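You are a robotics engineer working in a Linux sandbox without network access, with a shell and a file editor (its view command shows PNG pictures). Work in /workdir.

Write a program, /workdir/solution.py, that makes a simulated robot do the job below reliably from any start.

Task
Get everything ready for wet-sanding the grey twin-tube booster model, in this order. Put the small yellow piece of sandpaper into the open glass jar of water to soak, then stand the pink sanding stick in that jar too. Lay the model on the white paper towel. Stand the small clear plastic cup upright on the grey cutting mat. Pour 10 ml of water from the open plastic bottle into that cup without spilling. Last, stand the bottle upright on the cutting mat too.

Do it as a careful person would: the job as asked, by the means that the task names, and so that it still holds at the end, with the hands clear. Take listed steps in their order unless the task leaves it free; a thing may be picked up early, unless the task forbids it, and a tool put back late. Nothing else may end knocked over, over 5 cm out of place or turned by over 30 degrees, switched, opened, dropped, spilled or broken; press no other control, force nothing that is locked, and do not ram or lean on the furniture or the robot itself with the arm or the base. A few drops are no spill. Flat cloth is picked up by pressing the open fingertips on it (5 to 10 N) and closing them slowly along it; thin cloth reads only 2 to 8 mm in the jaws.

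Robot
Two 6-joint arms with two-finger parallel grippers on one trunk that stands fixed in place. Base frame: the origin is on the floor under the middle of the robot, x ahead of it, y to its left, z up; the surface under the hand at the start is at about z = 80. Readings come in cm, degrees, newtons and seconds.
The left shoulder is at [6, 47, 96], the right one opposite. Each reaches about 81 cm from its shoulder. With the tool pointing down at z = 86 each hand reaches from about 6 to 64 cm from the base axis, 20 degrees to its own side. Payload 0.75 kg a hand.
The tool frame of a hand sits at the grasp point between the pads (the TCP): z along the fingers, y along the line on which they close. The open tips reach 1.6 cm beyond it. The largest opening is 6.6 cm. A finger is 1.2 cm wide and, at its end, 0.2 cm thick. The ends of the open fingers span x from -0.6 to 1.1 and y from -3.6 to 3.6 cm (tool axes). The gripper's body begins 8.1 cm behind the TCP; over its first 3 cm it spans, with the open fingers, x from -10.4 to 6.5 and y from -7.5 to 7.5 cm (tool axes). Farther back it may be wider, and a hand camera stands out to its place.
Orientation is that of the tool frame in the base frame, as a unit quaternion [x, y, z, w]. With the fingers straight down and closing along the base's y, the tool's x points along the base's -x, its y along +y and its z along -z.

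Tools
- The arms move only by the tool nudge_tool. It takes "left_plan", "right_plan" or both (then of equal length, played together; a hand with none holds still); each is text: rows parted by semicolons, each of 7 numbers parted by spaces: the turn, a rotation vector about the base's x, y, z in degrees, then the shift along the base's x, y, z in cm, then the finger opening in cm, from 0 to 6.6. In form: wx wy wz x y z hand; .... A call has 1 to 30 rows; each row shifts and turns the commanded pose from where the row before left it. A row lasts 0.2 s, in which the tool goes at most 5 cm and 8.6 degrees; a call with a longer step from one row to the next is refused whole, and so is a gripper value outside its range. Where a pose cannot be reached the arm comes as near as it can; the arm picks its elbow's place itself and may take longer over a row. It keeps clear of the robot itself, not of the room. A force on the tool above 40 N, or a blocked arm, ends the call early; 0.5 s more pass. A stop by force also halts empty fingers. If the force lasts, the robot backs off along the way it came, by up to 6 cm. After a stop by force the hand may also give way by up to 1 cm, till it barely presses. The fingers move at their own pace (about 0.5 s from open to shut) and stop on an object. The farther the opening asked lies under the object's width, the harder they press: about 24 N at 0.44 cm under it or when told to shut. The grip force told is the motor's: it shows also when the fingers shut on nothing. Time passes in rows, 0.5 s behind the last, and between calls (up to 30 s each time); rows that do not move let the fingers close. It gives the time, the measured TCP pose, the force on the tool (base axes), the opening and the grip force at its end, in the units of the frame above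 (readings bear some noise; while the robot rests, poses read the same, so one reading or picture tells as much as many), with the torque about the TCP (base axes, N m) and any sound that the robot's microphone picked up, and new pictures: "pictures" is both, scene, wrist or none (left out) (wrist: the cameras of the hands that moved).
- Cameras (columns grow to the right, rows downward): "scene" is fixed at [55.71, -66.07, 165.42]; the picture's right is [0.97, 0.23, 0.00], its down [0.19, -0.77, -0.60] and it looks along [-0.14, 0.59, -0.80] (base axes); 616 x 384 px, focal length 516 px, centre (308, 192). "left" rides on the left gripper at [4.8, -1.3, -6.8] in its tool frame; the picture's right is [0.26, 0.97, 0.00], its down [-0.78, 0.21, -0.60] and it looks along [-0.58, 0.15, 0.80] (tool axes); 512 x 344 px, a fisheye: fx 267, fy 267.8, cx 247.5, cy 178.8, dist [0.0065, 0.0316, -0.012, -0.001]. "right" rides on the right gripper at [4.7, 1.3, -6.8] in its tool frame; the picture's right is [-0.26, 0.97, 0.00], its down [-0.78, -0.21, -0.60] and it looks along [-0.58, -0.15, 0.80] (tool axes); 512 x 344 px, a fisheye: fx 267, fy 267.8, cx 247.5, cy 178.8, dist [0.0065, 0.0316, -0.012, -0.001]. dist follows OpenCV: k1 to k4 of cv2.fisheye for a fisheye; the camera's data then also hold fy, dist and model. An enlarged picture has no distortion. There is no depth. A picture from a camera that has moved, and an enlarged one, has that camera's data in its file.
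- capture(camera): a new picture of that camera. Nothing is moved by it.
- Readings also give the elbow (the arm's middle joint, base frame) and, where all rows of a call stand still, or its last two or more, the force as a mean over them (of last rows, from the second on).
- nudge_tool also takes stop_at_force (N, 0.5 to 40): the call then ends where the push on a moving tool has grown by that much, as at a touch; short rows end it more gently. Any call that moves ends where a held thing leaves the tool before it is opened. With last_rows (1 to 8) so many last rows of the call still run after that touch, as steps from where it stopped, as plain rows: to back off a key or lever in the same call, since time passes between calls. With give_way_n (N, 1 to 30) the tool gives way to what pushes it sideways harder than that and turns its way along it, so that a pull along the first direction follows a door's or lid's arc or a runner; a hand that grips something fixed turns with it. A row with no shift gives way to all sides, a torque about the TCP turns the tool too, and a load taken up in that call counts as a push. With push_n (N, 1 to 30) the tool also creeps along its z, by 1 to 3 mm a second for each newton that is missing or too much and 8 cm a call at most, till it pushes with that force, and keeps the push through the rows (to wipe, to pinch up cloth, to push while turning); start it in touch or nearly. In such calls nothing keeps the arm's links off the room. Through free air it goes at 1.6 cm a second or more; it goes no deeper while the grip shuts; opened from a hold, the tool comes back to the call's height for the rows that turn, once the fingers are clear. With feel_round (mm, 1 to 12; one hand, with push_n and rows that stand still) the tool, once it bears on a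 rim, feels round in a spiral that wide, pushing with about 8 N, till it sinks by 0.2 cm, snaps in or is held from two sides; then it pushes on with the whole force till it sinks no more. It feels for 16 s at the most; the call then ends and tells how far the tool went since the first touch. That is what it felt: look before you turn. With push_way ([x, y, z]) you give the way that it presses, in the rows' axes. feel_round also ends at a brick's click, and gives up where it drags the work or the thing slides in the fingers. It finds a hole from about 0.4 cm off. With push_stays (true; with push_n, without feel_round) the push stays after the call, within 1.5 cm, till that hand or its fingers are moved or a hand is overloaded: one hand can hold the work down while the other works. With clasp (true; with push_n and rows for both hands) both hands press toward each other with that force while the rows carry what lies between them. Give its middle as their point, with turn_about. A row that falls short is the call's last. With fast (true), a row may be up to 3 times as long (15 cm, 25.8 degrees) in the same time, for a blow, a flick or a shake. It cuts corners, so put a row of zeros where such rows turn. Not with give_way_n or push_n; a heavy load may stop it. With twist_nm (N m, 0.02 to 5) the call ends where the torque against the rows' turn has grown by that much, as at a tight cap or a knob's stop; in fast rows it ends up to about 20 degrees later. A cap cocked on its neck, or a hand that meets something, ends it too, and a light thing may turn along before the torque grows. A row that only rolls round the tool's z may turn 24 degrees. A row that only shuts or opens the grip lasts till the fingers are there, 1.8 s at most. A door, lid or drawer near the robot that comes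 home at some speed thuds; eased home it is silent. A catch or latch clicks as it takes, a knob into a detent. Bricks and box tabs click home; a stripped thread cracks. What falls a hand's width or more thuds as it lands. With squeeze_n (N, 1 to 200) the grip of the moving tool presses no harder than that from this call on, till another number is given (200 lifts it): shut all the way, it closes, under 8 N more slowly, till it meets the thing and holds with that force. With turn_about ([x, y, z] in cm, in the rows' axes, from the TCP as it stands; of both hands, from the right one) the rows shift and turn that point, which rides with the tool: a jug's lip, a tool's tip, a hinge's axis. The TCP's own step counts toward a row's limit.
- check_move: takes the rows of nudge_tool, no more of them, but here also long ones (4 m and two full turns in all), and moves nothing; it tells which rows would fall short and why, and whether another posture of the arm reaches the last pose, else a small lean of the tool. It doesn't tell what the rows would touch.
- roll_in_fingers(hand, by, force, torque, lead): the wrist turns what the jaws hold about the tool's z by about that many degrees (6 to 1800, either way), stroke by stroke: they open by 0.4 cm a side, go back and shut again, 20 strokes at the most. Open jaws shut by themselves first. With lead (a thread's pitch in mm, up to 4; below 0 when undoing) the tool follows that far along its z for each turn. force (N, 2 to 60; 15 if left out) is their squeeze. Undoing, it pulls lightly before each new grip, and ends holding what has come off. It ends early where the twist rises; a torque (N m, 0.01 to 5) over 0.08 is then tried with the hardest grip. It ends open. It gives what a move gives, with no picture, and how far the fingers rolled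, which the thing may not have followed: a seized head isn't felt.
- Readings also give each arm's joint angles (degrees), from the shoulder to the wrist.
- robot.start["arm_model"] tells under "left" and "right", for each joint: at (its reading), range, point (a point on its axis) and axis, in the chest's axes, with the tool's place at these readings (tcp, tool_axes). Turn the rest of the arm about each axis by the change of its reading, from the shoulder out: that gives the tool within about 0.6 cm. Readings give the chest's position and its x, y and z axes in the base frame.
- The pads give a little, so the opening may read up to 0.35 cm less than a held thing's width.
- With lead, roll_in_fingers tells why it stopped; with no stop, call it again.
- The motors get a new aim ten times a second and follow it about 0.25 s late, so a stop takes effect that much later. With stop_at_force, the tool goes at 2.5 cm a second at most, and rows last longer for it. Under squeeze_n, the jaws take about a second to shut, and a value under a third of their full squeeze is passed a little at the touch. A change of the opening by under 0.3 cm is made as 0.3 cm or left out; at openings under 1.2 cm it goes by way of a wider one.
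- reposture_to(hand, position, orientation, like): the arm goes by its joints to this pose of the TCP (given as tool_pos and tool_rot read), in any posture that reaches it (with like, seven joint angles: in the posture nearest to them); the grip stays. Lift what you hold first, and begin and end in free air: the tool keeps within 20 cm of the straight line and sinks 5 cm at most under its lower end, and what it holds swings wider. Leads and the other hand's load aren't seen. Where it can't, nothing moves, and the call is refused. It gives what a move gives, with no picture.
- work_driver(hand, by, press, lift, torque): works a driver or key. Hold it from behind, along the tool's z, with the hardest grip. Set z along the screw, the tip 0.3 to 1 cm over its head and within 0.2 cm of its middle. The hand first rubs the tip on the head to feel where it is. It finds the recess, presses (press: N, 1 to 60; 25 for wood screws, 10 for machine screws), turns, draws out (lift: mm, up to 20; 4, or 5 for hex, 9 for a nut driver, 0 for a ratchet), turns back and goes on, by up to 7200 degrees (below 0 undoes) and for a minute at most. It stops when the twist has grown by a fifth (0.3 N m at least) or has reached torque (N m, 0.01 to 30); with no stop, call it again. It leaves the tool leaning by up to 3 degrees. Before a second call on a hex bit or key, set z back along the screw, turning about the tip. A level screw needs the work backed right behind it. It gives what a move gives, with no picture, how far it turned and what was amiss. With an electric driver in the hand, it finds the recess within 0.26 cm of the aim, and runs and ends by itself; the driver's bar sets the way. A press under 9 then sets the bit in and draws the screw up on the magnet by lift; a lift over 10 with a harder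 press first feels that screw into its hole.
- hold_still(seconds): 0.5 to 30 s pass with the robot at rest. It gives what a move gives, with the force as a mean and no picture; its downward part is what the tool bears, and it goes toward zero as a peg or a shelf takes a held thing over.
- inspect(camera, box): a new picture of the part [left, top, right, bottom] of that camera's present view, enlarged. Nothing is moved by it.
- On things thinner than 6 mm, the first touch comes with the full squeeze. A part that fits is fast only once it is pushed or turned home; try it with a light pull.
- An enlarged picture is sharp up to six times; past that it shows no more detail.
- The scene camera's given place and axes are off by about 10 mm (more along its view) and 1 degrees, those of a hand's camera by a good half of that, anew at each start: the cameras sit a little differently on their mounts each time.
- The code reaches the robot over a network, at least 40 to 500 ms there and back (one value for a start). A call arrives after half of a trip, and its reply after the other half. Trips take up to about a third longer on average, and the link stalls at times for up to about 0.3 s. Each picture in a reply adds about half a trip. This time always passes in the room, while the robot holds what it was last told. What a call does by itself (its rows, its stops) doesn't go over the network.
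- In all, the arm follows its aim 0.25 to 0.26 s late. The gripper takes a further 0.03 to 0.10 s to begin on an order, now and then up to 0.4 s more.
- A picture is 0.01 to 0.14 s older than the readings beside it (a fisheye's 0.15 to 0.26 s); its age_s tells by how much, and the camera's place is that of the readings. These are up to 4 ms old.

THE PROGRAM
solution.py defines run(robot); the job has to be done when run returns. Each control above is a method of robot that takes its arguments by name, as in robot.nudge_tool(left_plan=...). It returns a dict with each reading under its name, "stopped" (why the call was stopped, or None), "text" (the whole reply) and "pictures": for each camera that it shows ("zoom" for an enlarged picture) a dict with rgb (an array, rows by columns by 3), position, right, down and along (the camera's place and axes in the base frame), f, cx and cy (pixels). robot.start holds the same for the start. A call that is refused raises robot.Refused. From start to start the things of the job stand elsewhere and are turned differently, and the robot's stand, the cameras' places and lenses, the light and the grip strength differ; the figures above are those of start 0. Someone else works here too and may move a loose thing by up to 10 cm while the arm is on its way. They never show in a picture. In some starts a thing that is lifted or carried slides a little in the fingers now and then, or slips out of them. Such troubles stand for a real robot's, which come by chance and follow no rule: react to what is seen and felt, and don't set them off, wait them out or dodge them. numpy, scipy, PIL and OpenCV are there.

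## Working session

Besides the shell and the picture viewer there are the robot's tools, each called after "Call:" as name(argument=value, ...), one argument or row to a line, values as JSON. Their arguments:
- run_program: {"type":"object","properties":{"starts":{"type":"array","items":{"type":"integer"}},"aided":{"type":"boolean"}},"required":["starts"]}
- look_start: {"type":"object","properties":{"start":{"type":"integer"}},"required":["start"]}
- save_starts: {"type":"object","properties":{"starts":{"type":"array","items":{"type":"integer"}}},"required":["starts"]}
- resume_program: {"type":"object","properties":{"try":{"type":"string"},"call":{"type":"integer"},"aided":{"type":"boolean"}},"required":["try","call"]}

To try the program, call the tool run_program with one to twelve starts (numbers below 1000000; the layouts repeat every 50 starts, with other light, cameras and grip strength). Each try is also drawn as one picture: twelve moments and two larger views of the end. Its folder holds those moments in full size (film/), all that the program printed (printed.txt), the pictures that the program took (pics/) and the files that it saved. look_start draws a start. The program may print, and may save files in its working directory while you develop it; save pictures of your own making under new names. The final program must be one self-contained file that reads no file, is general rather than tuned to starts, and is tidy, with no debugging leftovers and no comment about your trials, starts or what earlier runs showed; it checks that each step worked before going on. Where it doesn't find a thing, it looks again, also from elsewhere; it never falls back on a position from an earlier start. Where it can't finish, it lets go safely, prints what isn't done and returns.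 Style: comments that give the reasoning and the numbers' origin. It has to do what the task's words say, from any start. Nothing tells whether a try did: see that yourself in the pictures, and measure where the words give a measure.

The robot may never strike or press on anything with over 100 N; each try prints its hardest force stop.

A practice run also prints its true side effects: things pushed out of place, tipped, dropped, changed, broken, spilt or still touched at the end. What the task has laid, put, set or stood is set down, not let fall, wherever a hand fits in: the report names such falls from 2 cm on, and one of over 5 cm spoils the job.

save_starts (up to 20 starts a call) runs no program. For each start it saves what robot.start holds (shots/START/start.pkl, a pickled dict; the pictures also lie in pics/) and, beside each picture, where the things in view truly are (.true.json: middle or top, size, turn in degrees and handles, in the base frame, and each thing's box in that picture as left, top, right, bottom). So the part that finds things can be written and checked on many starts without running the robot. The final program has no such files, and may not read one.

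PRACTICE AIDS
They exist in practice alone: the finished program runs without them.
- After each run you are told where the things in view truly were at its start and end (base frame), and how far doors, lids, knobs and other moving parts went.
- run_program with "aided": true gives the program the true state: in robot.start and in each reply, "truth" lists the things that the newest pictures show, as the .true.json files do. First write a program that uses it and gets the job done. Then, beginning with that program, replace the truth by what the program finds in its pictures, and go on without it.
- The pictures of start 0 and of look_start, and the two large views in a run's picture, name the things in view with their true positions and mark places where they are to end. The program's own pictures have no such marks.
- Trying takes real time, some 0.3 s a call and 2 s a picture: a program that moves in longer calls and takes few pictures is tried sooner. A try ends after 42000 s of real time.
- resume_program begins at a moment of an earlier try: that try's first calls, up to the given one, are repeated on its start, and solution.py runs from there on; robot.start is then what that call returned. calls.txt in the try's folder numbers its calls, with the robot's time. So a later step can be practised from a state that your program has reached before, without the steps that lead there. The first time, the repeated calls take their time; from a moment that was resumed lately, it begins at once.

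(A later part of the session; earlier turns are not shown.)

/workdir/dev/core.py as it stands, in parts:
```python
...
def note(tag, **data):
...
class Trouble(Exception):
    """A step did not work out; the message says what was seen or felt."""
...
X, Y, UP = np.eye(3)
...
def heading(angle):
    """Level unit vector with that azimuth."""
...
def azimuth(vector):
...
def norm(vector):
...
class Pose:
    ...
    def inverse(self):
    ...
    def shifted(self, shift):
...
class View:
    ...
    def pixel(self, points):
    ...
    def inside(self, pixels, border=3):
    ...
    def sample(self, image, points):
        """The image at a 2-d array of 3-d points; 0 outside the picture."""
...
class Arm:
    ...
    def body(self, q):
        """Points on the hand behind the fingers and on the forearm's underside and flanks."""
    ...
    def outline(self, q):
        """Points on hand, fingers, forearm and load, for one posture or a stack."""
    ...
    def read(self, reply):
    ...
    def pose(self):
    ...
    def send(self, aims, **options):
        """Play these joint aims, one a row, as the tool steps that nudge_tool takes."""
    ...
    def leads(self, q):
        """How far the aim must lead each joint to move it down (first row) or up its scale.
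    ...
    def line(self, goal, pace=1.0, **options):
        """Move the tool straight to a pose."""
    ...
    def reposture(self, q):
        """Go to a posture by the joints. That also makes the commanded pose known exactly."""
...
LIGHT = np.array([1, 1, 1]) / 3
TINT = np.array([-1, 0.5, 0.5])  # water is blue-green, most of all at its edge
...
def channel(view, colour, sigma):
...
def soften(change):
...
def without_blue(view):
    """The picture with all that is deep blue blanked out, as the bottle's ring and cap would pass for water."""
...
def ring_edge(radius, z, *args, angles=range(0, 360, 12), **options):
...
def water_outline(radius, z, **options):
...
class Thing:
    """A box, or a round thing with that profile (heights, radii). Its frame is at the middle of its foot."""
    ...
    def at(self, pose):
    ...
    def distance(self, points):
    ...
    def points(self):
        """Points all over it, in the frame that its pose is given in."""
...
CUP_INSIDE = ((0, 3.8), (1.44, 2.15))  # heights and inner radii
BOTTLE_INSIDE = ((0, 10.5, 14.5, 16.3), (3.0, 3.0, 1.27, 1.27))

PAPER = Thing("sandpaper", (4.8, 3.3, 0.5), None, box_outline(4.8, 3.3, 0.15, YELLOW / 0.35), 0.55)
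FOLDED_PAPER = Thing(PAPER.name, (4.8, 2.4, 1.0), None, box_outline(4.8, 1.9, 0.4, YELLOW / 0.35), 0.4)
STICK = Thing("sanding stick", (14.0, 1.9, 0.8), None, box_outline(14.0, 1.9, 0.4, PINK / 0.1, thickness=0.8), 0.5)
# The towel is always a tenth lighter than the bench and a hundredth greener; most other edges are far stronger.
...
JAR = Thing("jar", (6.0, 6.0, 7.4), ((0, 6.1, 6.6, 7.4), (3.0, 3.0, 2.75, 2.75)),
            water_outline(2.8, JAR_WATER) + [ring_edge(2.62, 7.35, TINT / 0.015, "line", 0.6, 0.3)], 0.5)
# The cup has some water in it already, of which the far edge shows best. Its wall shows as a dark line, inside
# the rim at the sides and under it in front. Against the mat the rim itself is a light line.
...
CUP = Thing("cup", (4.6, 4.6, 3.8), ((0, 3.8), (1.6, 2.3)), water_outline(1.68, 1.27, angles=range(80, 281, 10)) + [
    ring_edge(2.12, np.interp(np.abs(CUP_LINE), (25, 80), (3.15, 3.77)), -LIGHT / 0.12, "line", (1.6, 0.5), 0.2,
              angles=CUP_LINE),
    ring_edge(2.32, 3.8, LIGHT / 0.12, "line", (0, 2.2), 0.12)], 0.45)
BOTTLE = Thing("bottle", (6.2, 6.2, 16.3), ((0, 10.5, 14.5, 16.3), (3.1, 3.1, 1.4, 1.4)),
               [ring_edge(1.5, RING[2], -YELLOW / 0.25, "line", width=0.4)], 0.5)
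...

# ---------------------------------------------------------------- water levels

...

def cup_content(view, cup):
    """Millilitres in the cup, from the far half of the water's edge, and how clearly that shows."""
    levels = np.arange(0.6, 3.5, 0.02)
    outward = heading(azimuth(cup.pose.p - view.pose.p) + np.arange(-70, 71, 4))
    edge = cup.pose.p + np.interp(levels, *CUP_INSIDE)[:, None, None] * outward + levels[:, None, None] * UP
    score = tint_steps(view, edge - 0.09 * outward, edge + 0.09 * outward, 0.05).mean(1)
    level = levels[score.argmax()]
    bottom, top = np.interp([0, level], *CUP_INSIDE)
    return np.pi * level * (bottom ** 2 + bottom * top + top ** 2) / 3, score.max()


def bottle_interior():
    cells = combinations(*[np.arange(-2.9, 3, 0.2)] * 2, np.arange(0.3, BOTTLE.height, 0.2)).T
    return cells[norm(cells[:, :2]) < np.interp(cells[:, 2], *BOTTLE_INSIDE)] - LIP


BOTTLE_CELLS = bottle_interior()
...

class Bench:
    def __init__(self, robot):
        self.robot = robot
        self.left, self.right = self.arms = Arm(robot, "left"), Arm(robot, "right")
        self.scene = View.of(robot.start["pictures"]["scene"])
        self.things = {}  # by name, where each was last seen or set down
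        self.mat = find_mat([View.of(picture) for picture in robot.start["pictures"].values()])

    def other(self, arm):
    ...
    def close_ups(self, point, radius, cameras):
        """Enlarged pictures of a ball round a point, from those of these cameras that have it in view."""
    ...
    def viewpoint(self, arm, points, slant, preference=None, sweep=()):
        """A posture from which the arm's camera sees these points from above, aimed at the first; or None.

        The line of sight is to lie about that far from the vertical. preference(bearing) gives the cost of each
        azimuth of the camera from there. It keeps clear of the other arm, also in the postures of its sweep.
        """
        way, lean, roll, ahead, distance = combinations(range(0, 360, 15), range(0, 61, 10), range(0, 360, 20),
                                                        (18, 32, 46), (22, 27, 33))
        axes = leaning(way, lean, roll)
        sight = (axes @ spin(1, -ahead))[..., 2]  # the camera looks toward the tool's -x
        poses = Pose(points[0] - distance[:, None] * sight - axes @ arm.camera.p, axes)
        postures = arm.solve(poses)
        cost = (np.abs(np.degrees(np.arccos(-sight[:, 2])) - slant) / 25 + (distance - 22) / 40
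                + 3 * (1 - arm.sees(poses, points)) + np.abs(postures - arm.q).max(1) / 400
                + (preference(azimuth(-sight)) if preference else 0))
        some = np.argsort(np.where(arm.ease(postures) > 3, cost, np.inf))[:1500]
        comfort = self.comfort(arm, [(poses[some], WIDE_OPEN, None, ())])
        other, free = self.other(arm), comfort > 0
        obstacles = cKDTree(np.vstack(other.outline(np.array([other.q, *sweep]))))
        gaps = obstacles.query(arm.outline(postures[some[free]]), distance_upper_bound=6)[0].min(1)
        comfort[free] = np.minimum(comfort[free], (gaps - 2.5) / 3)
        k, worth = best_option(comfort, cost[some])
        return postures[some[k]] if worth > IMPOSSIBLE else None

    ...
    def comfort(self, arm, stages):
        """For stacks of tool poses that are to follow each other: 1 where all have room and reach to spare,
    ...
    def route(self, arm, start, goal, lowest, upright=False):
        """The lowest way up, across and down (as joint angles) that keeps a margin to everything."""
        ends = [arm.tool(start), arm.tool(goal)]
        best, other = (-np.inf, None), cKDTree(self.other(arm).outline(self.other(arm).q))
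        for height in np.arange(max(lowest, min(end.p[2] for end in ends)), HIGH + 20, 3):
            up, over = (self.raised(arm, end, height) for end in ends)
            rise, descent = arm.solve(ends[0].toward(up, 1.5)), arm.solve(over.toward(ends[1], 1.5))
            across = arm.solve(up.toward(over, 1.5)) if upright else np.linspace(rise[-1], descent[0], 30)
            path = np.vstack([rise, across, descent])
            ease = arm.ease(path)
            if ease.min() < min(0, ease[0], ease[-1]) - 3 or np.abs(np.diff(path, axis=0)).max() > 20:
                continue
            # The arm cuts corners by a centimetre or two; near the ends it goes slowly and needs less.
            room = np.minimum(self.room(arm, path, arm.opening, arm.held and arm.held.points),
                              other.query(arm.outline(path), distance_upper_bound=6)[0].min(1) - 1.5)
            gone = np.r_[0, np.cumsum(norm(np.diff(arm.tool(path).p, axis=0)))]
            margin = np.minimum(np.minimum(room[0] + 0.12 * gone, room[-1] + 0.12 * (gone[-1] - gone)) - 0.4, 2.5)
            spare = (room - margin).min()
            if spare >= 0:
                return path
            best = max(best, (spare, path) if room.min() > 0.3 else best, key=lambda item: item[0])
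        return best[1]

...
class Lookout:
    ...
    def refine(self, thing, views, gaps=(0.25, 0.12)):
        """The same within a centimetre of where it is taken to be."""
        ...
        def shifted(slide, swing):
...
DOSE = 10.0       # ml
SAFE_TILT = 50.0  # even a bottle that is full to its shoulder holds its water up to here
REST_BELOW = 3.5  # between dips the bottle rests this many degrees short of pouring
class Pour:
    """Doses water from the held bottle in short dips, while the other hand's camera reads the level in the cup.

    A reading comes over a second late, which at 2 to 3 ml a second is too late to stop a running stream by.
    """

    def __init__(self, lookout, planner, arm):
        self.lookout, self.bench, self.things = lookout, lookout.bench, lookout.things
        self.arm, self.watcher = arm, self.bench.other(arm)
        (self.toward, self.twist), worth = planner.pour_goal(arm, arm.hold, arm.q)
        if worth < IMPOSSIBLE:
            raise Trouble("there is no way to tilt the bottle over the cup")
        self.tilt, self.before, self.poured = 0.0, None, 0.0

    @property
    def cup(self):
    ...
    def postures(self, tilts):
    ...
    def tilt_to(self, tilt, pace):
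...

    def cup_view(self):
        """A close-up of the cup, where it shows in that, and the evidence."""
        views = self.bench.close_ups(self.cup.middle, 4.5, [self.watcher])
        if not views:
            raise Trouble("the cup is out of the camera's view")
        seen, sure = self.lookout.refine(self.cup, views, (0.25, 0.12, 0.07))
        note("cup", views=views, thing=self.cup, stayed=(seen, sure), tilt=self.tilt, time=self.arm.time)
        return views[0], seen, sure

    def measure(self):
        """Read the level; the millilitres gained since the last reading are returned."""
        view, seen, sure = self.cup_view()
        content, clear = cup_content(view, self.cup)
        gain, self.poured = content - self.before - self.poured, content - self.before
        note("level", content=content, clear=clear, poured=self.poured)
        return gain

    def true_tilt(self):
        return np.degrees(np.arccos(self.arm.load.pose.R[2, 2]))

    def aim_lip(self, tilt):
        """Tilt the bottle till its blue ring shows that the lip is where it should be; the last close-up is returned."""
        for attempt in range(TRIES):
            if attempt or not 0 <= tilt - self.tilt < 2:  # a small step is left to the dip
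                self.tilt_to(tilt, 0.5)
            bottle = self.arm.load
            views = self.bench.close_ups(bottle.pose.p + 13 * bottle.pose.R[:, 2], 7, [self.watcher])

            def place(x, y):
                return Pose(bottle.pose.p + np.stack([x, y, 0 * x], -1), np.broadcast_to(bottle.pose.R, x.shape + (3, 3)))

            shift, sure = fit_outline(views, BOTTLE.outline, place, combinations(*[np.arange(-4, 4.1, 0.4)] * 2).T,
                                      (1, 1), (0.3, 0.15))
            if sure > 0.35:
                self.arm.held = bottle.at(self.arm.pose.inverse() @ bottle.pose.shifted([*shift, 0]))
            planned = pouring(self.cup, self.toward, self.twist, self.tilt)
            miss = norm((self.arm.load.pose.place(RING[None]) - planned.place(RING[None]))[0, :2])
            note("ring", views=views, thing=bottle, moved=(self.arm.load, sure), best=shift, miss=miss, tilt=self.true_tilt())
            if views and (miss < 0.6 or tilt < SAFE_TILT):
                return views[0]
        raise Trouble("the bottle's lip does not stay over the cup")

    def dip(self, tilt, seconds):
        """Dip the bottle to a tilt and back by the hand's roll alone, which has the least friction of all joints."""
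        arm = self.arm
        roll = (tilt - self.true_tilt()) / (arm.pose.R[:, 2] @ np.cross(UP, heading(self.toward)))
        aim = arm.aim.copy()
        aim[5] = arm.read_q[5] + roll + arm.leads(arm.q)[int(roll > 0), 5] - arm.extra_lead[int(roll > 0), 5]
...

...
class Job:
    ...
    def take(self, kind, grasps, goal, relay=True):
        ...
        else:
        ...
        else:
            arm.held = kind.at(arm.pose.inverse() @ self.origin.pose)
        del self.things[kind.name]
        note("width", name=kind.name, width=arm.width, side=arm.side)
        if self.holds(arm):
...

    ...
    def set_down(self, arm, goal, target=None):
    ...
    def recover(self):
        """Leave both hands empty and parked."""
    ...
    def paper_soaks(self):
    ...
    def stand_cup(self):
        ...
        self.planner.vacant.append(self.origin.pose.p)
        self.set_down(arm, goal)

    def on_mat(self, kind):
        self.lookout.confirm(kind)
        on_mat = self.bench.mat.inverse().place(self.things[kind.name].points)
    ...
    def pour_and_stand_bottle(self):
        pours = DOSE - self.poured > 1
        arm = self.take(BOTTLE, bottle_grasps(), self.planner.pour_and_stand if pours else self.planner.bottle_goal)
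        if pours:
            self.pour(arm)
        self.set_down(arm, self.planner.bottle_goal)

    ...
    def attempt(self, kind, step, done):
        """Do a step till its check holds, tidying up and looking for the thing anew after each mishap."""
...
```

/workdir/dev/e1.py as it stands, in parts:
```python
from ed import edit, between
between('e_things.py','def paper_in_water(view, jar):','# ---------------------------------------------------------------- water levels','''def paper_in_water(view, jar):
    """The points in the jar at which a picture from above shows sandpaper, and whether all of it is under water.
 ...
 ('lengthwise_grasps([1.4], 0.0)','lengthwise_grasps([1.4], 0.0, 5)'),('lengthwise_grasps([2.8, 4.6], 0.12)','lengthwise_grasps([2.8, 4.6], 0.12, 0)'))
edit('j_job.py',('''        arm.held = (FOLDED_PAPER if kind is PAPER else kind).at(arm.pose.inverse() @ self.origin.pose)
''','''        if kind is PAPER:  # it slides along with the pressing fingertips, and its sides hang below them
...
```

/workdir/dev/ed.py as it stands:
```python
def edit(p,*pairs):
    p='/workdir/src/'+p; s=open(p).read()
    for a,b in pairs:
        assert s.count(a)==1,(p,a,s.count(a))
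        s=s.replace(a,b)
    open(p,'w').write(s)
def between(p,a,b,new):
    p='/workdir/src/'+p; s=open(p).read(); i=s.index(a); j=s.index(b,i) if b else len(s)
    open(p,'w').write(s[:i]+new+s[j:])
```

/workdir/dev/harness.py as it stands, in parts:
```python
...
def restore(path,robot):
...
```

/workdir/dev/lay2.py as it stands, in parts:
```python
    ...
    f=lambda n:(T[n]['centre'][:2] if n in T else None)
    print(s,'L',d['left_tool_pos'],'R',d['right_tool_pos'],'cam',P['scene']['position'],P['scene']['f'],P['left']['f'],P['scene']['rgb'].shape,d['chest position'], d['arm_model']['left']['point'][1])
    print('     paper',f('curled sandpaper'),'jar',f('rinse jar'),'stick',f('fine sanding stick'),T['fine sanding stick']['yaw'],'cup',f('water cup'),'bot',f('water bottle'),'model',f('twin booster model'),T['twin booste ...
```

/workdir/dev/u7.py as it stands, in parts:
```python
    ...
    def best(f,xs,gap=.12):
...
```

```bash
cd /workdir/dev; cat w3.py; grep -h "from where it was taken" ../runs/0{1[5-9],2*}_start*/printed.txt | sort | awk '{print $2,$3}' | sort | uniq -c; grep  "from where it was taken\|trying again\|giving" ../runs/0{19,2*}_start*/printed.txt | cut -c9-
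```

```text
from nv import *
from off import truth as T0
for s in (0,1,2,4,5,6,8,10,11,17,27,29):
    N=read('021_%d'%s); t0=T0(s); done=set()
    for n in N:
        if n['tag']=='at': done.add({'sandpaper':'curled sandpaper','sanding stick':'fine sanding stick','model':'twin booster model','cup':'water cup','bottle':'water bottle'}[n['name']])
        for k,t in n['truth'].items():
            if k in t0 and k not in done:
                d=np.array(t['centre'])-t0[k]['centre']
                if norm(d)>0.5: print(s,k,n['call'],n['tag'],n.get('name'),d); done.add(k)
      5 bottle is
      2 model is
      2 paper towel
      1 sandpaper is
020_start0/printed.txt:trying again, as no hand can get at the model
020_start0/printed.txt:trying again, as no hand can get at the model
020_start0/printed.txt:trying again, as no hand can get at the model
020_start0/printed.txt:trying again, as no hand can get at the model
020_start0/printed.txt:giving up, as 4 tries with the model failed
020_start11/printed.txt:trying again, as no hand can get at the bottle
020_start11/printed.txt:trying again, as no hand can get at the bottle
020_start11/printed.txt:trying again, as no hand can get at the bottle
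020_start11/printed.txt:trying again, as no hand can get at the bottle
020_start11/printed.txt:giving up, as 4 tries with the bottle failed
020_start29/printed.txt:the paper towel is 13.9 cm from where it was taken to be
020_start29/printed.txt:trying again, as the model cannot be brought to its place as it is held
020_start29/printed.txt:the paper towel is 11.0 cm from where it was taken to be
020_start29/printed.txt:trying again, as the model cannot be brought to its place as it is held
020_start29/printed.txt:trying again, as no hand can get at the model
020_start29/printed.txt:trying again, as no hand can get at the model
020_start29/printed.txt:giving up, as 4 tries with the model failed
021_start0/printed.txt:trying again, as no hand can get at the cup
021_start0/printed.txt:trying again, as no hand can get at the cup
021_start0/printed.txt:trying again, as no hand can get at the cup
021_start0/printed.txt:trying again, as no hand can get at the cup
021_start0/printed.txt:giving up, as 4 tries with the cup failed
021_start10/printed.txt:the bottle is 1.8 cm from where it was taken to be
021_start17/printed.txt:trying again, as the jar is not to be seen where it was
021_start17/printed.txt:trying again, as the jar is not to be seen where it was
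021_start17/printed.txt:trying again, as the sandpaper is not in the fingers, which read 0.00 cm
021_start17/printed.txt:trying again, as the sandpaper is not in the fingers, which read 0.00 cm
021_start17/printed.txt:giving up, as 4 tries with the sandpaper failed
021_start2/printed.txt:trying again, as the right arm has no free way
021_start27/printed.txt:trying again, as the bottle has slid too far down in the fingers
021_start27/printed.txt:the bottle is 1.7 cm from where it was taken to be
021_start29/printed.txt:trying again, as the paper towel is not to be seen where it was
021_start29/printed.txt:trying again, as the cup is not in the fingers, which read 0.03 cm
021_start29/printed.txt:trying again, as the cup is not in the fingers, which read 0.00 cm
021_start29/printed.txt:trying again, as the right arm was stopped: stopped in row 3 (right hand): the held thing left the tool; the commanded pose is now the measured one
021_start29/printed.txt:trying again, as the right arm cannot go straight on from here
021_start29/printed.txt:giving up, as the right arm cannot go straight on from here
021_start4/printed.txt:the bottle is 10.5 cm from where it was taken to be
021_start4/printed.txt:the bottle is 10.5 cm from where it was taken to be
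021_start6/printed.txt:trying again, as the right arm was stopped: stopped in row 9 (right hand): the held thing left the tool; the commanded pose is now the measured one
021_start6/printed.txt:the model is 3.6 cm from where it was taken to be
021_start6/printed.txt:trying again, as the right arm was stopped: stopped in row 6 (right hand): the held thing left the tool; the commanded pose is now the measured one
021_start6/printed.txt:the model is 1.6 cm from where it was taken to be
021_start6/printed.txt:trying again, as the bottle cannot be brought to its place as it is held
021_start6/printed.txt:the bottle is 1.2 cm from where it was taken to be
022_start18/printed.txt:trying again, as the right arm was stopped: stopped in row 5 (right hand): the held thing left the tool; the commanded pose is now the measured one
023_start15/printed.txt:trying again, as the sandpaper is not in the fingers, which read 0.06 cm
023_start15/printed.txt:the sandpaper is 2.0 cm from where it was taken to be
023_start2/printed.txt:trying again, as no hand can get at the sandpaper
023_start2/printed.txt:trying again, as the sandpaper is not in the fingers, which read 0.00 cm
023_start2/printed.txt:trying again, as the sandpaper is not in the fingers, which read 2.00 cm
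023_start2/printed.txt:giving up, as 4 tries with the sandpaper failed
```

```bash
cd /workdir/dev; cat > e2.py <<'E'
from ed import edit, between
between('e_things.py','# ---------------------------------------------------------------- water levels',None,'''def cup_content(view, cup):
    """The cup's level and its millilitres, from the far half of the water's edge, and how clearly that shows (0 to 1)."""
    levels = np.arange(0.6, 3.5, 0.02)
    outward = heading(azimuth(cup.pose.p - view.pose.p) + np.arange(-70, 71, 4))
    edge = cup.pose.p + np.interp(levels, *CUP_INSIDE)[:, None, None] * outward + levels[:, None, None] * UP
    tint = channel(without_blue(view), TINT / 0.03, 0.05 * view.focal[0] / norm(cup.middle - view.pose.p))
    steps = view.sample(tint, edge - 0.09 * outward) - view.sample(tint, edge + 0.09 * outward)
    score = (np.nan_to_num(soften(steps)) * view.inside(view.pixel(edge), 12)).mean(1)
    # The score's top is flat and grainy, so its middle is taken.
    weight = np.maximum(score - 0.7 * score.max(), 1e-9) * (np.abs(levels - levels[score.argmax()]) < 0.35)
    level = weight @ levels / weight.sum()
    bottom, top = np.interp([0, level], *CUP_INSIDE)
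    return level, np.pi * level * (bottom ** 2 + bottom * top + top ** 2) / 3, score.max()


''')
edit('e_things.py',('''BOTTLE_INSIDE = ((0, 10.5, 14.5, 16.3), (3.0, 3.0, 1.27, 1.27))
''',''))
between('e_things.py','# The cup has some water in it already','BOTTLE = Thing(','''CUP = Thing("cup", (4.6, 4.6, 3.8), ((0, 3.8), (1.6, 2.3)), cup_outline(1.27), 0.45)  # it has some water in it already
''')
edit('e_things.py',('''BOTTLE = Thing("bottle"''','''BOTTLE = Thing("bottle"'''),('''

PAPER = Thing(''','''


def cup_outline(level):
    """Of the water in the cup the far edge shows best. The wall shows as a dark line, inside the rim at the sides
    and under it in front. Against the mat the rim itself is a light line.
    """
    front = np.arange(-120, 121, 10)
    return water_outline(np.interp(level, *CUP_INSIDE), level, angles=range(80, 281, 10)) + [
        ring_edge(2.12, np.interp(np.abs(front), (25, 80), (3.15, 3.77)), -LIGHT / 0.12, "line", (1.6, 0.5), 0.2,
                  angles=front),
        ring_edge(2.32, 3.8, LIGHT / 0.12, "line", (0, 2.2), 0.12)]


PAPER = Thing('''))
edit('f_bench.py',('''        azimuth of the camera from there. It keeps clear of the other arm, also in the postures of its sweep.
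''','''        azimuth of the camera from there. Arm and line of sight keep clear of the other arm, also in the postures
        of its sweep.
'''),
('''        obstacles = cKDTree(np.vstack(other.outline(np.array([other.q, *sweep]))))
        gaps = obstacles.query(arm.outline(postures[some[free]]), distance_upper_bound=6)[0].min(1)
        comfort[free] = np.minimum(comfort[free], (gaps - 2.5) / 3)
''','''        others, tried = np.array([other.q, *sweep]), some[free]
        lines = points[0] - (distance[:, None] * sight)[tried, None] * np.linspace(0.2, 1, 12)[:, None]
        gaps = np.minimum(clearance(arm.outline(postures[tried]), other.outline(others)) - 2.5,
                          clearance(lines, other.body(others)) - 1.5)
        comfort[free] = np.minimum(comfort[free], gaps / 3)
'''),
('''class Bench:''','''def clearance(bodies, obstacle):
    """For each body in a stack (all as points), its distance from the obstacle; infinite beyond 6 cm."""
    return cKDTree(obstacle.reshape(-1, 3)).query(bodies, distance_upper_bound=6)[0].min(1)


class Bench:'''),
('''        best, other = (-np.inf, None), cKDTree(self.other(arm).outline(self.other(arm).q))
''','''        best, other = (-np.inf, None), self.other(arm).outline(self.other(arm).q)
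'''),
('''other.query(arm.outline(path), distance_upper_bound=6)[0].min(1) - 1.5)''','''clearance(arm.outline(path), other) - 1.5)'''))
between('i_pour.py','    def cup_view(self):','    def true_tilt(self):','''    def cup_view(self):
        views = self.bench.close_ups(self.cup.middle, 4.5, [self.watcher])
        if not views:
            raise Trouble("the cup is out of the camera's view")
        return views[0]

    def content(self, view):
        """The millilitres in the cup. As neither cup nor camera moves, their errors drop out of the differences."""
        level, content, clear = cup_content(view, self.cup)
        note("level", views=[view], thing=self.cup, level=level, content=content, clear=clear, tilt=self.tilt)
        if clear < 0.5 or content < self.before + self.poured - 2.5:
            raise Trouble("the water in the cup is not to be seen as it was")
        self.things[CUP.name] = replace(self.cup, outline=cup_outline(level))
        return content

''')
edit('i_pour.py',('self.tilt, self.before, self.poured = 0.0, None, 0.0','self.tilt = self.before = self.poured = 0.0'),
('''        """Tilt the bottle till its blue ring shows that the lip is where it should be; the last close-up is returned."""''',
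 '''        """Tilt the bottle, and trim it till its blue ring shows that the lip is where it should be."""'''),
('''            if views and (miss < 0.6 or tilt < SAFE_TILT):
                return views[0]
''','''            if miss < 0.6:
                return
'''),
('''    A reading comes over a second late, which at 2 to 3 ml a second is too late to stop a running stream by.
''','''    A reading comes over a second late, which at up to 10 ml a second is too late to stop a running stream by.
'''))
between('i_pour.py','    def dip(self, tilt, seconds):',None,'''    def dip(self, tilt):
        """Dip the bottle to a tilt for 0.4 s, by the hand's roll alone, which has the least friction of all joints.

        Then a second passes: while the water in the cup is rippled, it reads a millilitre low.
        """
        arm = self.arm
        roll = (tilt - self.true_tilt()) / (arm.pose.R[:, 2] @ np.cross(UP, heading(self.toward)))
        aim = arm.aim.copy()
        aim[5] = arm.read_q[5] + roll + arm.leads(arm.q)[int(roll > 0), 5] - arm.extra_lead[int(roll > 0), 5]
        arm.send(arm.aim + np.outer([0.5, 1, 1, 0.5] + [0] * 6, aim - arm.aim))

    def run(self, amount):
        held, view, peak = self.arm.held, self.cup_view(), SAFE_TILT
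        self.things[CUP.name] = self.lookout.refine(self.cup, [view], (0.25, 0.12, 0.07))[0]
        self.before = self.content(view)
        try:
            while amount - self.poured > 0.6:
                if peak > 100:
                    raise Trouble("no more water comes from the bottle")
                self.aim_lip(peak - REST_BELOW)
                self.dip(peak)
                gain = self.content(self.cup_view()) - self.before - self.poured
                self.poured += gain
                note("dip", peak=peak, gain=gain, poured=self.poured)
                if self.poured < 1:
                    # The fill is unknown, so feel for it, in strides that lower the lip by 0.13 cm against the
                    # middle of the water's surface. The first dip that pours then brings 3 ml at the most.
                    peak += np.interp(peak, (60, 75, 87), (2.2, 1.3, 1.0))
                else:
                    # Each 12 ml that have left put off the flow by a degree; a degree more adds 3 ml to a dip.
                    wanted = np.clip(0.6 * (amount - self.poured), 0.6, 1.8)
                    peak += gain / 12 + np.clip((wanted - gain) / 3, -0.6, 0.35)
        finally:
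            self.tilt_to(0, 0.8)
            self.arm.held = held
''')
edit('j_job.py',('''            arm.held = kind.at(arm.pose.inverse() @ self.origin.pose)
''','''            arm.held = self.origin.at(arm.pose.inverse() @ self.origin.pose)
'''),
('''        self.poured = 0.0

''','''        self.cup_stood = None             # the cup as it was stood on the mat
        self.poured = 0.0

'''),
('''        self.set_down(arm, goal)

    def on_mat''','''        self.set_down(arm, goal)
        self.cup_stood = self.things[CUP.name]

    def on_mat'''),
('''        pours = DOSE - self.poured > 1
''','''        pours = DOSE - self.poured > 1
        if pours and not (self.on_mat(CUP) and norm(self.things[CUP.name].middle - self.cup_stood.middle) < 3):
            self.attempt(CUP, self.stand_cup, partial(self.on_mat, CUP))
'''))
edit('j_job.py',('''        self.cup_stood = None             # the cup as it was stood on the mat
''','''        self.cup_spot = np.zeros(3)       # where the cup was stood, in reach of both arms
'''),('''        self.cup_stood = self.things[CUP.name]
''','''        self.cup_spot = self.things[CUP.name].pose.p
'''),('norm(self.things[CUP.name].middle - self.cup_stood.middle) < 3','norm(self.things[CUP.name].pose.p - self.cup_spot) < 3'))
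E
python3 e2.py && python3 build.py && python3 -m pyflakes core.py; cat > y4.py <<'E'
from nv import *
for s in (0,3,7,9,12,14,15,16,18):
    ns=read('022_%d'%s); o=[]; cup=None
    for n in ns:
        if n['tag']=='cup':
            if cup is None: cup=n['stayed'][0]
            l,c,k=cup_content(views(n)[0],cup); o.append('%.1f(%.2f)'%(c,k))
    print(s,' '.join(o))
E
python3 y4.py
```

```text
0 10.5(0.89) 10.9(0.86) 12.3(0.88) 12.7(0.89) 15.6(0.90) 22.6(0.89)
3 10.3(0.90) 10.6(0.89) 10.7(0.89) 11.0(0.89) 13.0(0.86) 21.3(0.96)
7 10.0(0.90) 10.0(0.91) 10.3(0.91) 10.4(0.90) 10.4(0.91) 11.6(0.81) 15.6(0.91) 18.4(0.92) 19.5(0.90)
9 10.2(0.97) 10.2(0.79) 9.1(0.77) 11.8(0.78) 23.4(0.77)
12 9.7(0.95) 9.1(0.95) 9.2(0.95) 9.4(0.95) 9.4(0.95) 9.5(0.95) 9.5(0.95) 9.3(0.95) 9.3(0.94) 9.2(0.95) 9.3(0.87) 9.3(0.79) 9.5(0.94) 16.9(0.95) 19.4(0.94)
14 10.3(0.96) 10.1(0.95) 10.1(0.95) 12.2(0.85) 14.4(0.86) 21.8(0.94)
15 10.6(0.97) 10.8(0.94) 10.5(0.96) 10.2(0.96) 10.3(0.95) 10.8(0.93) 10.8(0.94) 10.8(0.93) 14.4(0.94) 18.6(0.93) 19.9(0.92) 20.7(0.93)
16 10.3(0.89) 10.4(0.88) 10.3(0.89) 10.2(0.88) 9.7(0.68) 19.3(0.91) 21.3(0.90)
18 10.5(0.91) 10.2(0.90) 10.2(0.90) 10.3(0.90) 10.5(0.88) 12.6(0.91) 13.7(0.89) 18.7(0.91) 20.6(0.91)
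python3.13: No module named pyflakes
```

```bash
cd /workdir/runs; for r in 023_start19 022_start7 021_start2 021_start27; do echo $r; ls $r | grep state | head -2; grep -n -B6 "# paper" $r/log.txt | head -8 | cut -c1-120; done; head -3 023_start19/calls.txt | cut -c1-200;  sed -n 82,86p 023_start19/calls.txt | cut -c1-120
cat > /workdir/solution.py <<'E'
import sys, glob; sys.path.insert(0,'/workdir/dev')
import core, harness, numpy as np
def run(robot):
    robot=harness.spy(robot)
    # pick the saved state whose parked arm and first step fit this resumed moment
    pos=np.array(robot.start['right_tool_pos']); best=None
    for r in ('023_start19','022_start7','021_start2','021_start27'):
        for l in open('/workdir/runs/%s/log.txt'%r):
            if 'pos %s'%robot.start['right_tool_pos'] in l: best=r
    job=harness.restore(sorted(glob.glob('/workdir/runs/%s/state_*'%best))[0],robot)
    for a in job.bench.arms: a.read(robot.start); a.opening=a.width; a.reposture(a.q)
    job.things[core.PAPER.name]=core.FOLDED_PAPER.at(job.things[core.JAR.name].pose.shifted(5*core.UP))
    print(best, job.paper_soaks()); job.recover()
E
```

```text
023_start19
state_042.pkl
114-82 150.0 real 410 +6.2 nudge_tool  right rows 4 pos [33.97, -1.84, 88.86] F [-4.9, -1.4, 16.5] w 1.24  
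115-83 152.1 real 418 +8.2 nudge_tool  right rows 7 pos [32.67, -2.34, 95.75] F [1.1, 1.1, -8.0] w 1.24  
116-84 156.7 real 427 +7.6 nudge_tool  right rows 16 pos [35.76, -5.23, 97.67] F [18.5, 21.5, 3.6] w 6.59  
117-85 157.6 real 428 +1.0 nudge_tool  right rows 1 pos [35.76, -5.24, 97.69] F [18.9, 20.1, 3.9] w 6.59  
118-86 157.6 real 429 +1.5 inspect right   
119-    # track name=jar thing=[33.85 -2.5  80.  ] stayed=[34.67 -2.13 80.  ]/0.06 moved=[37.   -1.87 80.  ]/0.45
120:    # paper thing=[33.85 -2.5  80.  ] share=0.76
022_start7
state_042.pkl
state_088.pkl
112-84 184.1 real 355 +6.3 nudge_tool  right rows 4 pos [35.07, -14.43, 87.4] F [0.6, -1.0, 4.9] w 1.26  
113-85 186.4 real 361 +5.3 nudge_tool  right rows 7 pos [35.02, -14.51, 94.3] F [0.1, -0.9, -8.6] w 1.26  
114-86 191.3 real 366 +4.7 nudge_tool  right rows 16 pos [38.12, -15.37, 97.42] F [4.7, 4.7, 6.9] w 6.55  
115-87 192.4 real 367 +1.3 nudge_tool  right rows 1 pos [38.11, -15.4, 97.36] F [1.3, 1.3, 5.1] w 6.55  
116-88 192.4 real 369 +1.6 inspect right   
117-    # track name=jar thing=[ 35.12 -14.72  80.  ] stayed=[ 35.11 -14.87  80.  ]/0.71 moved=[ 35.11 -14.87  80.  ]/0.
118:    # paper thing=[ 35.11 -14.87  80.  ] share=1.00
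021_start2
state_045.pkl
state_096.pkl
121-92 198.8 real 363 +4.6 nudge_tool  right rows 7 pos [42.86, -4.63, 93.92] F [14.0, 14.6, -4.2] w 1.15  
122-93 203.8 real 369 +5.0 nudge_tool  right rows 17 pos [43.05, -4.17, 101.41] F [-6.8, -6.9, -0.5] w 6.61  
123-94 208.0 real 373 +3.7 nudge_tool  right rows 17 pos [43.6, -3.56, 97.78] F [2.9, 2.6, 6.4] w 6.61  
124-95 209.1 real 374 +1.8 nudge_tool  right rows 1 pos [43.57, -3.58, 97.68] F [3.6, 1.8, 6.2] w 6.61  
125-96 209.1 real 377 +2.6 inspect right   
126-    # track name=jar thing=[44.11 -3.   80.  ] stayed=[44.04 -3.15 80.  ]/0.68 moved=[44.04 -3.15 80.  ]/0.68
127:    # paper thing=[44.04 -3.15 80.  ] share=1.00
021_start27
state_073.pkl
state_116.pkl
148-112 254.9 real 464 +6.5 nudge_tool  right rows 4 pos [45.53, -5.63, 86.92] F [8.6, 7.0, 2.0] w 1.24  
149-113 257.0 real 489 +24.8 nudge_tool  right rows 7 pos [45.59, -8.07, 93.55] F [-0.6, 0.7, -8.3] w 1.24  
150-114 263.9 real 496 +6.4 nudge_tool  right rows 27 pos [42.93, -4.75, 97.86] F [15.6, 21.5, 4.1] w 6.57  
151-115 264.9 real 497 +0.9 nudge_tool  right rows 1 pos [42.93, -4.75, 97.86] F [13.4, 20.1, 3.9] w 6.57  
152-116 264.9 real 499 +2.1 inspect right   
153-    # track name=jar thing=[45.77 -5.48 80.  ] stayed=[45.54 -5.71 80.  ]/0.68 moved=[45.5  -5.71 80.  ]/0.70
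154:    # paper thing=[45.54 -5.71 80.  ] share=1.00
1 2.0 s reposture_to
2 5.8 s nudge_tool
3 6.7 s reposture_to
82 150.0 s nudge_tool
83 152.1 s nudge_tool
84 156.7 s nudge_tool
85 157.6 s nudge_tool
86 157.8 s inspect
```

Call:
resume_program(
  try="023_start19",
  call=83,
  aided=true,
)

```text
start 19: the program crashed; ended at 152 s after 0 calls; force stops 0; side effects: none; picture: runs/024_start19/film.png
truly, at the start (base frame, cm): curled sandpaper middle [33.5, -16.5, 80.2], its own corners [[33.5, -13.6, 80.0], [30.8, -17.6, 80.0], [33.6, -19.4, 80.0], [36.2, -15.4, 80.0]], 100% lying open; rinse jar middle [33.8, -2.7, 83.7], turned 91.0 degrees; fine sanding stick middle [24.8, 10.4, 80.4], turned 89.0 degrees; twin booster model middle [60.3, -10.3, 81.8], turned -126.0 degrees; paper towel middle [41.0, -37.0, 80.0], its own corners [[32.4, -23.5, 80.3], [34.1, -51.4, 80.1], [49.6, -50.5, 80.0], [47.9, -22.6, 80.3]], 100% lying open; water cup middle [41.7, -13.3, 81.9], turned -24.0 degrees; cutting mat top [67.5, -9.0, 80.2], turned -90.0 degrees; water bottle middle [43.4, -0.1, 88.1], turned -44.0 degrees; unpainted model wing middle [55.0, 22.5, 80.2], turned -95.0 degrees; black clamp handle middle [62.5, 15.5, 80.7], turned to -0.0 degrees (shut 0.0, open 40.0)
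truly, at the end (base frame, cm): curled sandpaper middle [34.7, -1.8, 87.2], its own corners [[36.4, -0.1, 86.3], [32.5, -1.6, 86.9], [32.7, -3.0, 87.3], [37.0, -2.7, 86.6]], 63% lying open; rinse jar middle [36.9, -1.8, 83.7], turned 80.0 degrees; fine sanding stick middle [24.8, 10.4, 80.4], turned 89.0 degrees; twin booster model middle [60.3, -10.3, 81.8], turned -126.0 degrees; paper towel middle [41.0, -37.0, 80.0], its own corners [[32.4, -23.5, 80.3], [34.1, -51.4, 80.1], [49.6, -50.5, 80.0], [47.9, -22.6, 80.3]], 100% lying open; water cup middle [41.7, -13.3, 81.9], turned -24.0 degrees; cutting mat top [67.5, -9.0, 80.2], turned -90.0 degrees; water bottle middle [43.4, -0.1, 88.1], turned -44.0 degrees; unpainted model wing middle [55.0, 22.5, 80.2], turned -95.0 degrees; black clamp handle middle [62.5, 15.5, 80.7], turned to -0.0 degrees (shut 0.0, open 40.0); spring clamp middle [63.7, 16.7, 80.6], turned -52.0 degrees; cutting mat middle [67.2, -14.9, 80.1], turned -90.0 degrees; stirring stick middle [51.5, 32.0, 80.1], turned -87.0 degrees
truly, parts that move: black clamp handle turns from 0 (shut) to 40 (open) degrees: -0 at the start, -0 to -0 on the way, -0 at the end; shaker switch turns from -13 (shut) to 13 (open) degrees: -13 at the start, -13 to -13 on the way, -13 at the end
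Traceback (most recent call last):
  File "solution.py", line 10, in run
    job=harness.restore(sorted(glob.glob('/workdir/runs/%s/state_*'%best))[0],robot)
                        ~~~~~~~~~~~~~~~~~~~~~~~~~~~~~~~~~~~~~~~~~~~~~~~~~~^^^
IndexError: list index out of range
```

Call:
resume_program(
  try="022_start7",
  call=85,
  aided=true,
)

```text
start 7: the program crashed; ended at 187 s after 0 calls; force stops 0; side effects: none; picture: runs/025_start7/film.png
truly, at the start (base frame, cm): curled sandpaper middle [33.5, -21.5, 80.2], its own corners [[33.5, -18.6, 80.0], [30.8, -22.6, 80.0], [33.6, -24.4, 80.0], [36.2, -20.4, 80.0]], 100% lying open; rinse jar middle [35.3, -14.4, 83.7], turned -7.0 degrees; fine sanding stick middle [24.5, 1.5, 80.4], turned -127.0 degrees; twin booster model middle [60.3, -15.4, 81.8], turned -126.0 degrees; paper towel middle [41.0, -42.0, 80.0], its own corners [[32.4, -28.6, 80.3], [34.1, -56.4, 80.1], [49.6, -55.5, 80.0], [47.9, -27.6, 80.3]], 100% lying open; water cup middle [33.7, 5.4, 81.9], turned -24.0 degrees; cutting mat top [67.5, -14.0, 80.2], turned -90.0 degrees; water bottle middle [42.5, 3.9, 88.1], turned -51.0 degrees; unpainted model wing middle [55.0, 17.5, 80.2], turned -95.0 degrees; stirring stick middle [51.5, 27.0, 80.1], turned -87.0 degrees
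truly, at the end (base frame, cm): curled sandpaper middle [36.1, -15.1, 85.9], its own corners [[37.9, -15.0, 84.5], [33.9, -15.7, 85.6], [34.2, -15.5, 86.3], [38.0, -15.5, 87.4]], 38% lying open; rinse jar middle [35.4, -14.4, 83.7], turned -7.0 degrees; fine sanding stick middle [24.5, 1.5, 80.4], turned -127.0 degrees; twin booster model middle [60.3, -15.4, 81.8], turned -126.0 degrees; paper towel middle [41.0, -42.0, 80.0], its own corners [[32.4, -28.6, 80.3], [34.1, -56.4, 80.1], [49.6, -55.5, 80.0], [47.9, -27.6, 80.3]], 100% lying open; water cup middle [33.7, 5.4, 81.9], turned -24.0 degrees; cutting mat top [67.5, -14.0, 80.2], turned -90.0 degrees; water bottle middle [42.5, 3.9, 88.1], turned -51.0 degrees; cutting mat middle [67.2, -19.9, 80.1], turned -90.0 degrees; black clamp handle middle [62.5, 10.5, 80.7], turned to -0.0 degrees (shut 0.0, open 40.0); unpainted model wing middle [55.0, 17.5, 80.2], turned -95.0 degrees; spring clamp middle [63.7, 11.7, 80.6], turned -52.0 degrees; paint shaker plug middle [35.0, 60.3, 88.0], turned 0.0 degrees
truly, parts that move: black clamp handle turns from 0 (shut) to 40 (open) degrees: -0 at the start, -0 to -0 on the way, -0 at the end; shaker jar holder turns from -50 (shut) to 50 (open) degrees: 0 at the start, 0 to 0 on the way, 0 at the end
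Traceback (most recent call last):
  File "solution.py", line 10, in run
    job=harness.restore(sorted(glob.glob('/workdir/runs/%s/state_*'%best))[0],robot)
                        ~~~~~~~~~~~~~~~~~~~~~~~~~~~~~~~~~~~~~~~~~~~~~~~~~~^^^
IndexError: list index out of range
```

Call:
resume_program(
  try="021_start2",
  call=93,
  aided=true,
)

```text
start 2: the program crashed; ended at 204 s after 0 calls; force stops 0; side effects: none; picture: runs/026_start2/film.png
truly, at the start (base frame, cm): curled sandpaper middle [33.5, -16.5, 80.2], its own corners [[33.5, -13.6, 80.0], [30.8, -17.6, 80.0], [33.6, -19.4, 80.0], [36.2, -15.4, 80.0]], 100% lying open; rinse jar middle [44.2, -3.1, 83.7], turned -81.0 degrees; fine sanding stick middle [23.2, -12.9, 80.4], turned 67.0 degrees; twin booster model middle [60.3, -10.3, 81.8], turned -126.0 degrees; paper towel middle [41.0, -37.0, 80.0], its own corners [[32.4, -23.5, 80.3], [34.1, -51.4, 80.1], [49.6, -50.5, 80.0], [47.9, -22.6, 80.3]], 100% lying open; water cup middle [34.4, 3.0, 81.9], turned 83.0 degrees; cutting mat top [67.5, -9.0, 80.2], turned -90.0 degrees; water bottle middle [45.5, 12.6, 88.1], turned -7.0 degrees; unpainted model wing middle [55.0, 22.5, 80.2], turned -95.0 degrees; display base middle [58.0, -47.5, 81.0], turned -90.0 degrees; cutting mat middle [67.2, -14.9, 80.1], turned -90.0 degrees; stirring stick middle [51.5, 32.0, 80.1], turned -87.0 degrees; black clamp handle middle [62.5, 15.5, 80.7], turned to -0.0 degrees (shut 0.0, open 40.0); spring clamp middle [63.7, 16.7, 80.6], turned -52.0 degrees
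truly, at the end (base frame, cm): curled sandpaper middle [43.8, -1.9, 84.6], its own corners [[41.6, -2.6, 83.3], [45.7, -1.0, 83.7], [45.3, -0.7, 84.7], [42.1, -1.2, 86.2]], 41% lying open; rinse jar middle [44.2, -3.1, 83.7], turned -81.0 degrees; fine sanding stick middle [23.2, -12.9, 80.4], turned 67.0 degrees; twin booster model middle [60.3, -10.3, 81.8], turned -126.0 degrees; paper towel middle [41.0, -37.0, 80.0], its own corners [[32.4, -23.5, 80.3], [34.1, -51.4, 80.1], [49.6, -50.5, 80.0], [47.9, -22.6, 80.3]], 100% lying open; water cup middle [34.4, 3.0, 81.9], turned 83.0 degrees; cutting mat top [67.5, -9.0, 80.2], turned -90.0 degrees; water bottle middle [45.5, 12.6, 88.1], turned -7.0 degrees; cutting mat middle [67.2, -14.9, 80.1], turned -90.0 degrees; black clamp handle middle [62.5, 15.5, 80.7], turned to -0.0 degrees (shut 0.0, open 40.0); spring clamp middle [63.7, 16.7, 80.6], turned -52.0 degrees; unpainted model wing middle [55.0, 22.5, 80.2], turned -95.0 degrees; primer jar lid middle [77.8, 3.6, 85.3], turned -73.0 degrees; primer jar middle [77.8, 3.6, 83.0], turned -73.0 degrees; bottle cap middle [74.1, 15.3, 80.5], turned -90.0 degrees; stirring stick middle [51.5, 32.0, 80.1], turned -87.0 degrees
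truly, parts that move: black clamp handle turns from 0 (shut) to 40 (open) degrees: -0 at the start, -0 to -0 on the way, -0 at the end; shaker jar holder turns from -50 (shut) to 50 (open) degrees: 0 at the start, 0 to 0 on the way, 0 at the end
Traceback (most recent call last):
  File "solution.py", line 10, in run
    job=harness.restore(sorted(glob.glob('/workdir/runs/%s/state_*'%best))[0],robot)
                        ~~~~~~~~~~~~~~~~~~~~~~~~~~~~~~~~~~~~~~~~~~~~~~~~~~^^^
IndexError: list index out of range
```

```bash
cat > /workdir/solution.py <<'E'
import sys, glob; sys.path.insert(0,'/workdir/dev')
import core, harness, numpy as np
def run(robot):
    robot=harness.spy(robot)
    pos=np.array(robot.start['right_tool_pos'])
    ends={'023_start19':[32.67,-2.34,95.75],'022_start7':[35.02,-14.51,94.3],'021_start2':[43.05,-4.17,101.41]}
    best=min(ends,key=lambda r:core.norm(pos-ends[r]))
    job=harness.restore(sorted(glob.glob('/workdir/runs/%s/state_*'%best))[0],robot)
    for a in job.bench.arms: a.read(robot.start); a.opening=a.width; a.reposture(a.q)
    job.things[core.PAPER.name]=core.FOLDED_PAPER.at(job.things[core.JAR.name].pose.shifted(5*core.UP))
    print(best, job.paper_soaks()); job.recover()
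E
```

```text
(no output)
```

Call:
resume_program(
  try="023_start19",
  call=83,
  aided=true,
)

```text
start 19: the program ran to its end; ended at 180 s after 16 calls; force stops 0; side effects: none; picture: runs/027_start19/film.png
truly, at the start (base frame, cm): curled sandpaper middle [33.5, -16.5, 80.2], its own corners [[33.5, -13.6, 80.0], [30.8, -17.6, 80.0], [33.6, -19.4, 80.0], [36.2, -15.4, 80.0]], 100% lying open; rinse jar middle [33.8, -2.7, 83.7], turned 91.0 degrees; fine sanding stick middle [24.8, 10.4, 80.4], turned 89.0 degrees; twin booster model middle [60.3, -10.3, 81.8], turned -126.0 degrees; paper towel middle [41.0, -37.0, 80.0], its own corners [[32.4, -23.5, 80.3], [34.1, -51.4, 80.1], [49.6, -50.5, 80.0], [47.9, -22.6, 80.3]], 100% lying open; water cup middle [41.7, -13.3, 81.9], turned -24.0 degrees; cutting mat top [67.5, -9.0, 80.2], turned -90.0 degrees; water bottle middle [43.4, -0.1, 88.1], turned -44.0 degrees; unpainted model wing middle [55.0, 22.5, 80.2], turned -95.0 degrees; black clamp handle middle [62.5, 15.5, 80.7], turned to -0.0 degrees (shut 0.0, open 40.0)
truly, at the end (base frame, cm): curled sandpaper middle [34.7, -1.8, 87.2], its own corners [[36.4, -0.1, 86.3], [32.5, -1.6, 86.9], [32.7, -3.0, 87.3], [37.0, -2.7, 86.6]], 63% lying open; rinse jar middle [36.9, -1.8, 83.7], turned 80.0 degrees; fine sanding stick middle [24.8, 10.4, 80.4], turned 89.0 degrees; twin booster model middle [60.3, -10.3, 81.8], turned -126.0 degrees; paper towel middle [41.0, -37.0, 80.0], its own corners [[32.4, -23.5, 80.3], [34.1, -51.4, 80.1], [49.6, -50.5, 80.0], [47.9, -22.6, 80.3]], 100% lying open; water cup middle [41.7, -13.3, 81.9], turned -24.0 degrees; cutting mat top [67.5, -9.0, 80.2], turned -90.0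 degrees; water bottle middle [43.4, -0.1, 88.1], turned -44.0 degrees
truly, parts that move: black clamp handle turns from 0 (shut) to 40 (open) degrees: -0 at the start, -0 to -0 on the way, -0 at the end
the jar is 3.2 cm from where it was taken to be
not done: the sandpaper is caught in the jar above the water
023_start19 True
```

```bash
cd /workdir; cut -c1-160 runs/027_start19/log.txt; cd dev;  python3 nv.py 027_19 "tag=='paper'" 4 380
```

```text
1 153.0 real 1 +1.1 reposture_to    
2 153.9 real 2 +1.1 reposture_to    
3 158.6 real 9 +5.5 nudge_tool  right rows 16 pos [35.94, -5.17, 97.61] F [18.8, 21.5, 3.6] w 6.59  
4 159.5 real 10 +1.1 nudge_tool  right rows 1 pos [35.94, -5.18, 97.59] F [18.5, 20.8, 2.9] w 6.59  
5 159.5 real 11 +1.0 inspect right   
6 159.5 real 12 +0.7 inspect scene   
    # track name=jar thing=[33.85 -2.5  80.  ] stayed=[33.18 -1.38 80.  ]/0.10 moved=[36.86 -1.51 80.  ]/0.63
  >> the jar is 3.2 cm from where it was taken to be
    # paper thing=[36.86 -1.51 80.  ] wet=False
7 165.6 real 18 +5.4 nudge_tool  right rows 17 pos [35.36, -4.35, 97.71] F [1.9, 1.2, 6.3] w 6.59  
8 166.5 real 19 +1.0 nudge_tool  right rows 1 pos [35.34, -4.34, 97.67] F [-0.1, -0.7, 5.3] w 6.59  
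9 166.5 real 20 +1.0 inspect right   
10 166.5 real 21 +0.7 inspect scene   
    # track name=jar thing=[36.86 -1.51 80.  ] stayed=[36.86 -1.44 80.  ]/0.64 moved=[36.86 -1.51 80.  ]/0.63
    # paper thing=[36.86 -1.44 80.  ] wet=False
11 170.0 real 25 +2.7 nudge_tool  right rows 5 pos [35.72, -4.43, 97.59] F [1.3, 2.1, 5.4] w 6.59  
12 170.9 real 26 +1.0 nudge_tool  right rows 1 pos [35.7, -4.42, 97.53] F [1.1, 1.9, 5.6] w 6.59  
13 170.9 real 27 +0.8 inspect right   
14 170.9 real 28 +0.6 inspect scene   
    # track name=jar thing=[36.86 -1.44 80.  ] stayed=[37.01 -1.88 80.  ]/0.61 moved=[36.86 -1.38 80.  ]/0.63
    # paper thing=[37.01 -1.88 80.  ] wet=False
  >> not done: the sandpaper is caught in the jar above the water
15 176.0 real 33 +5.2 nudge_tool  right rows 17 pos [28.76, -18.14, 114.15] F [9.5, 10.8, 6.5] w 6.59  
16 180.1 real 38 +4.6 nudge_tool  right rows 17 pos [17.87, -33.08, 116.12] F [3.9, 6.2, 7.2] w 6.59  
3
```

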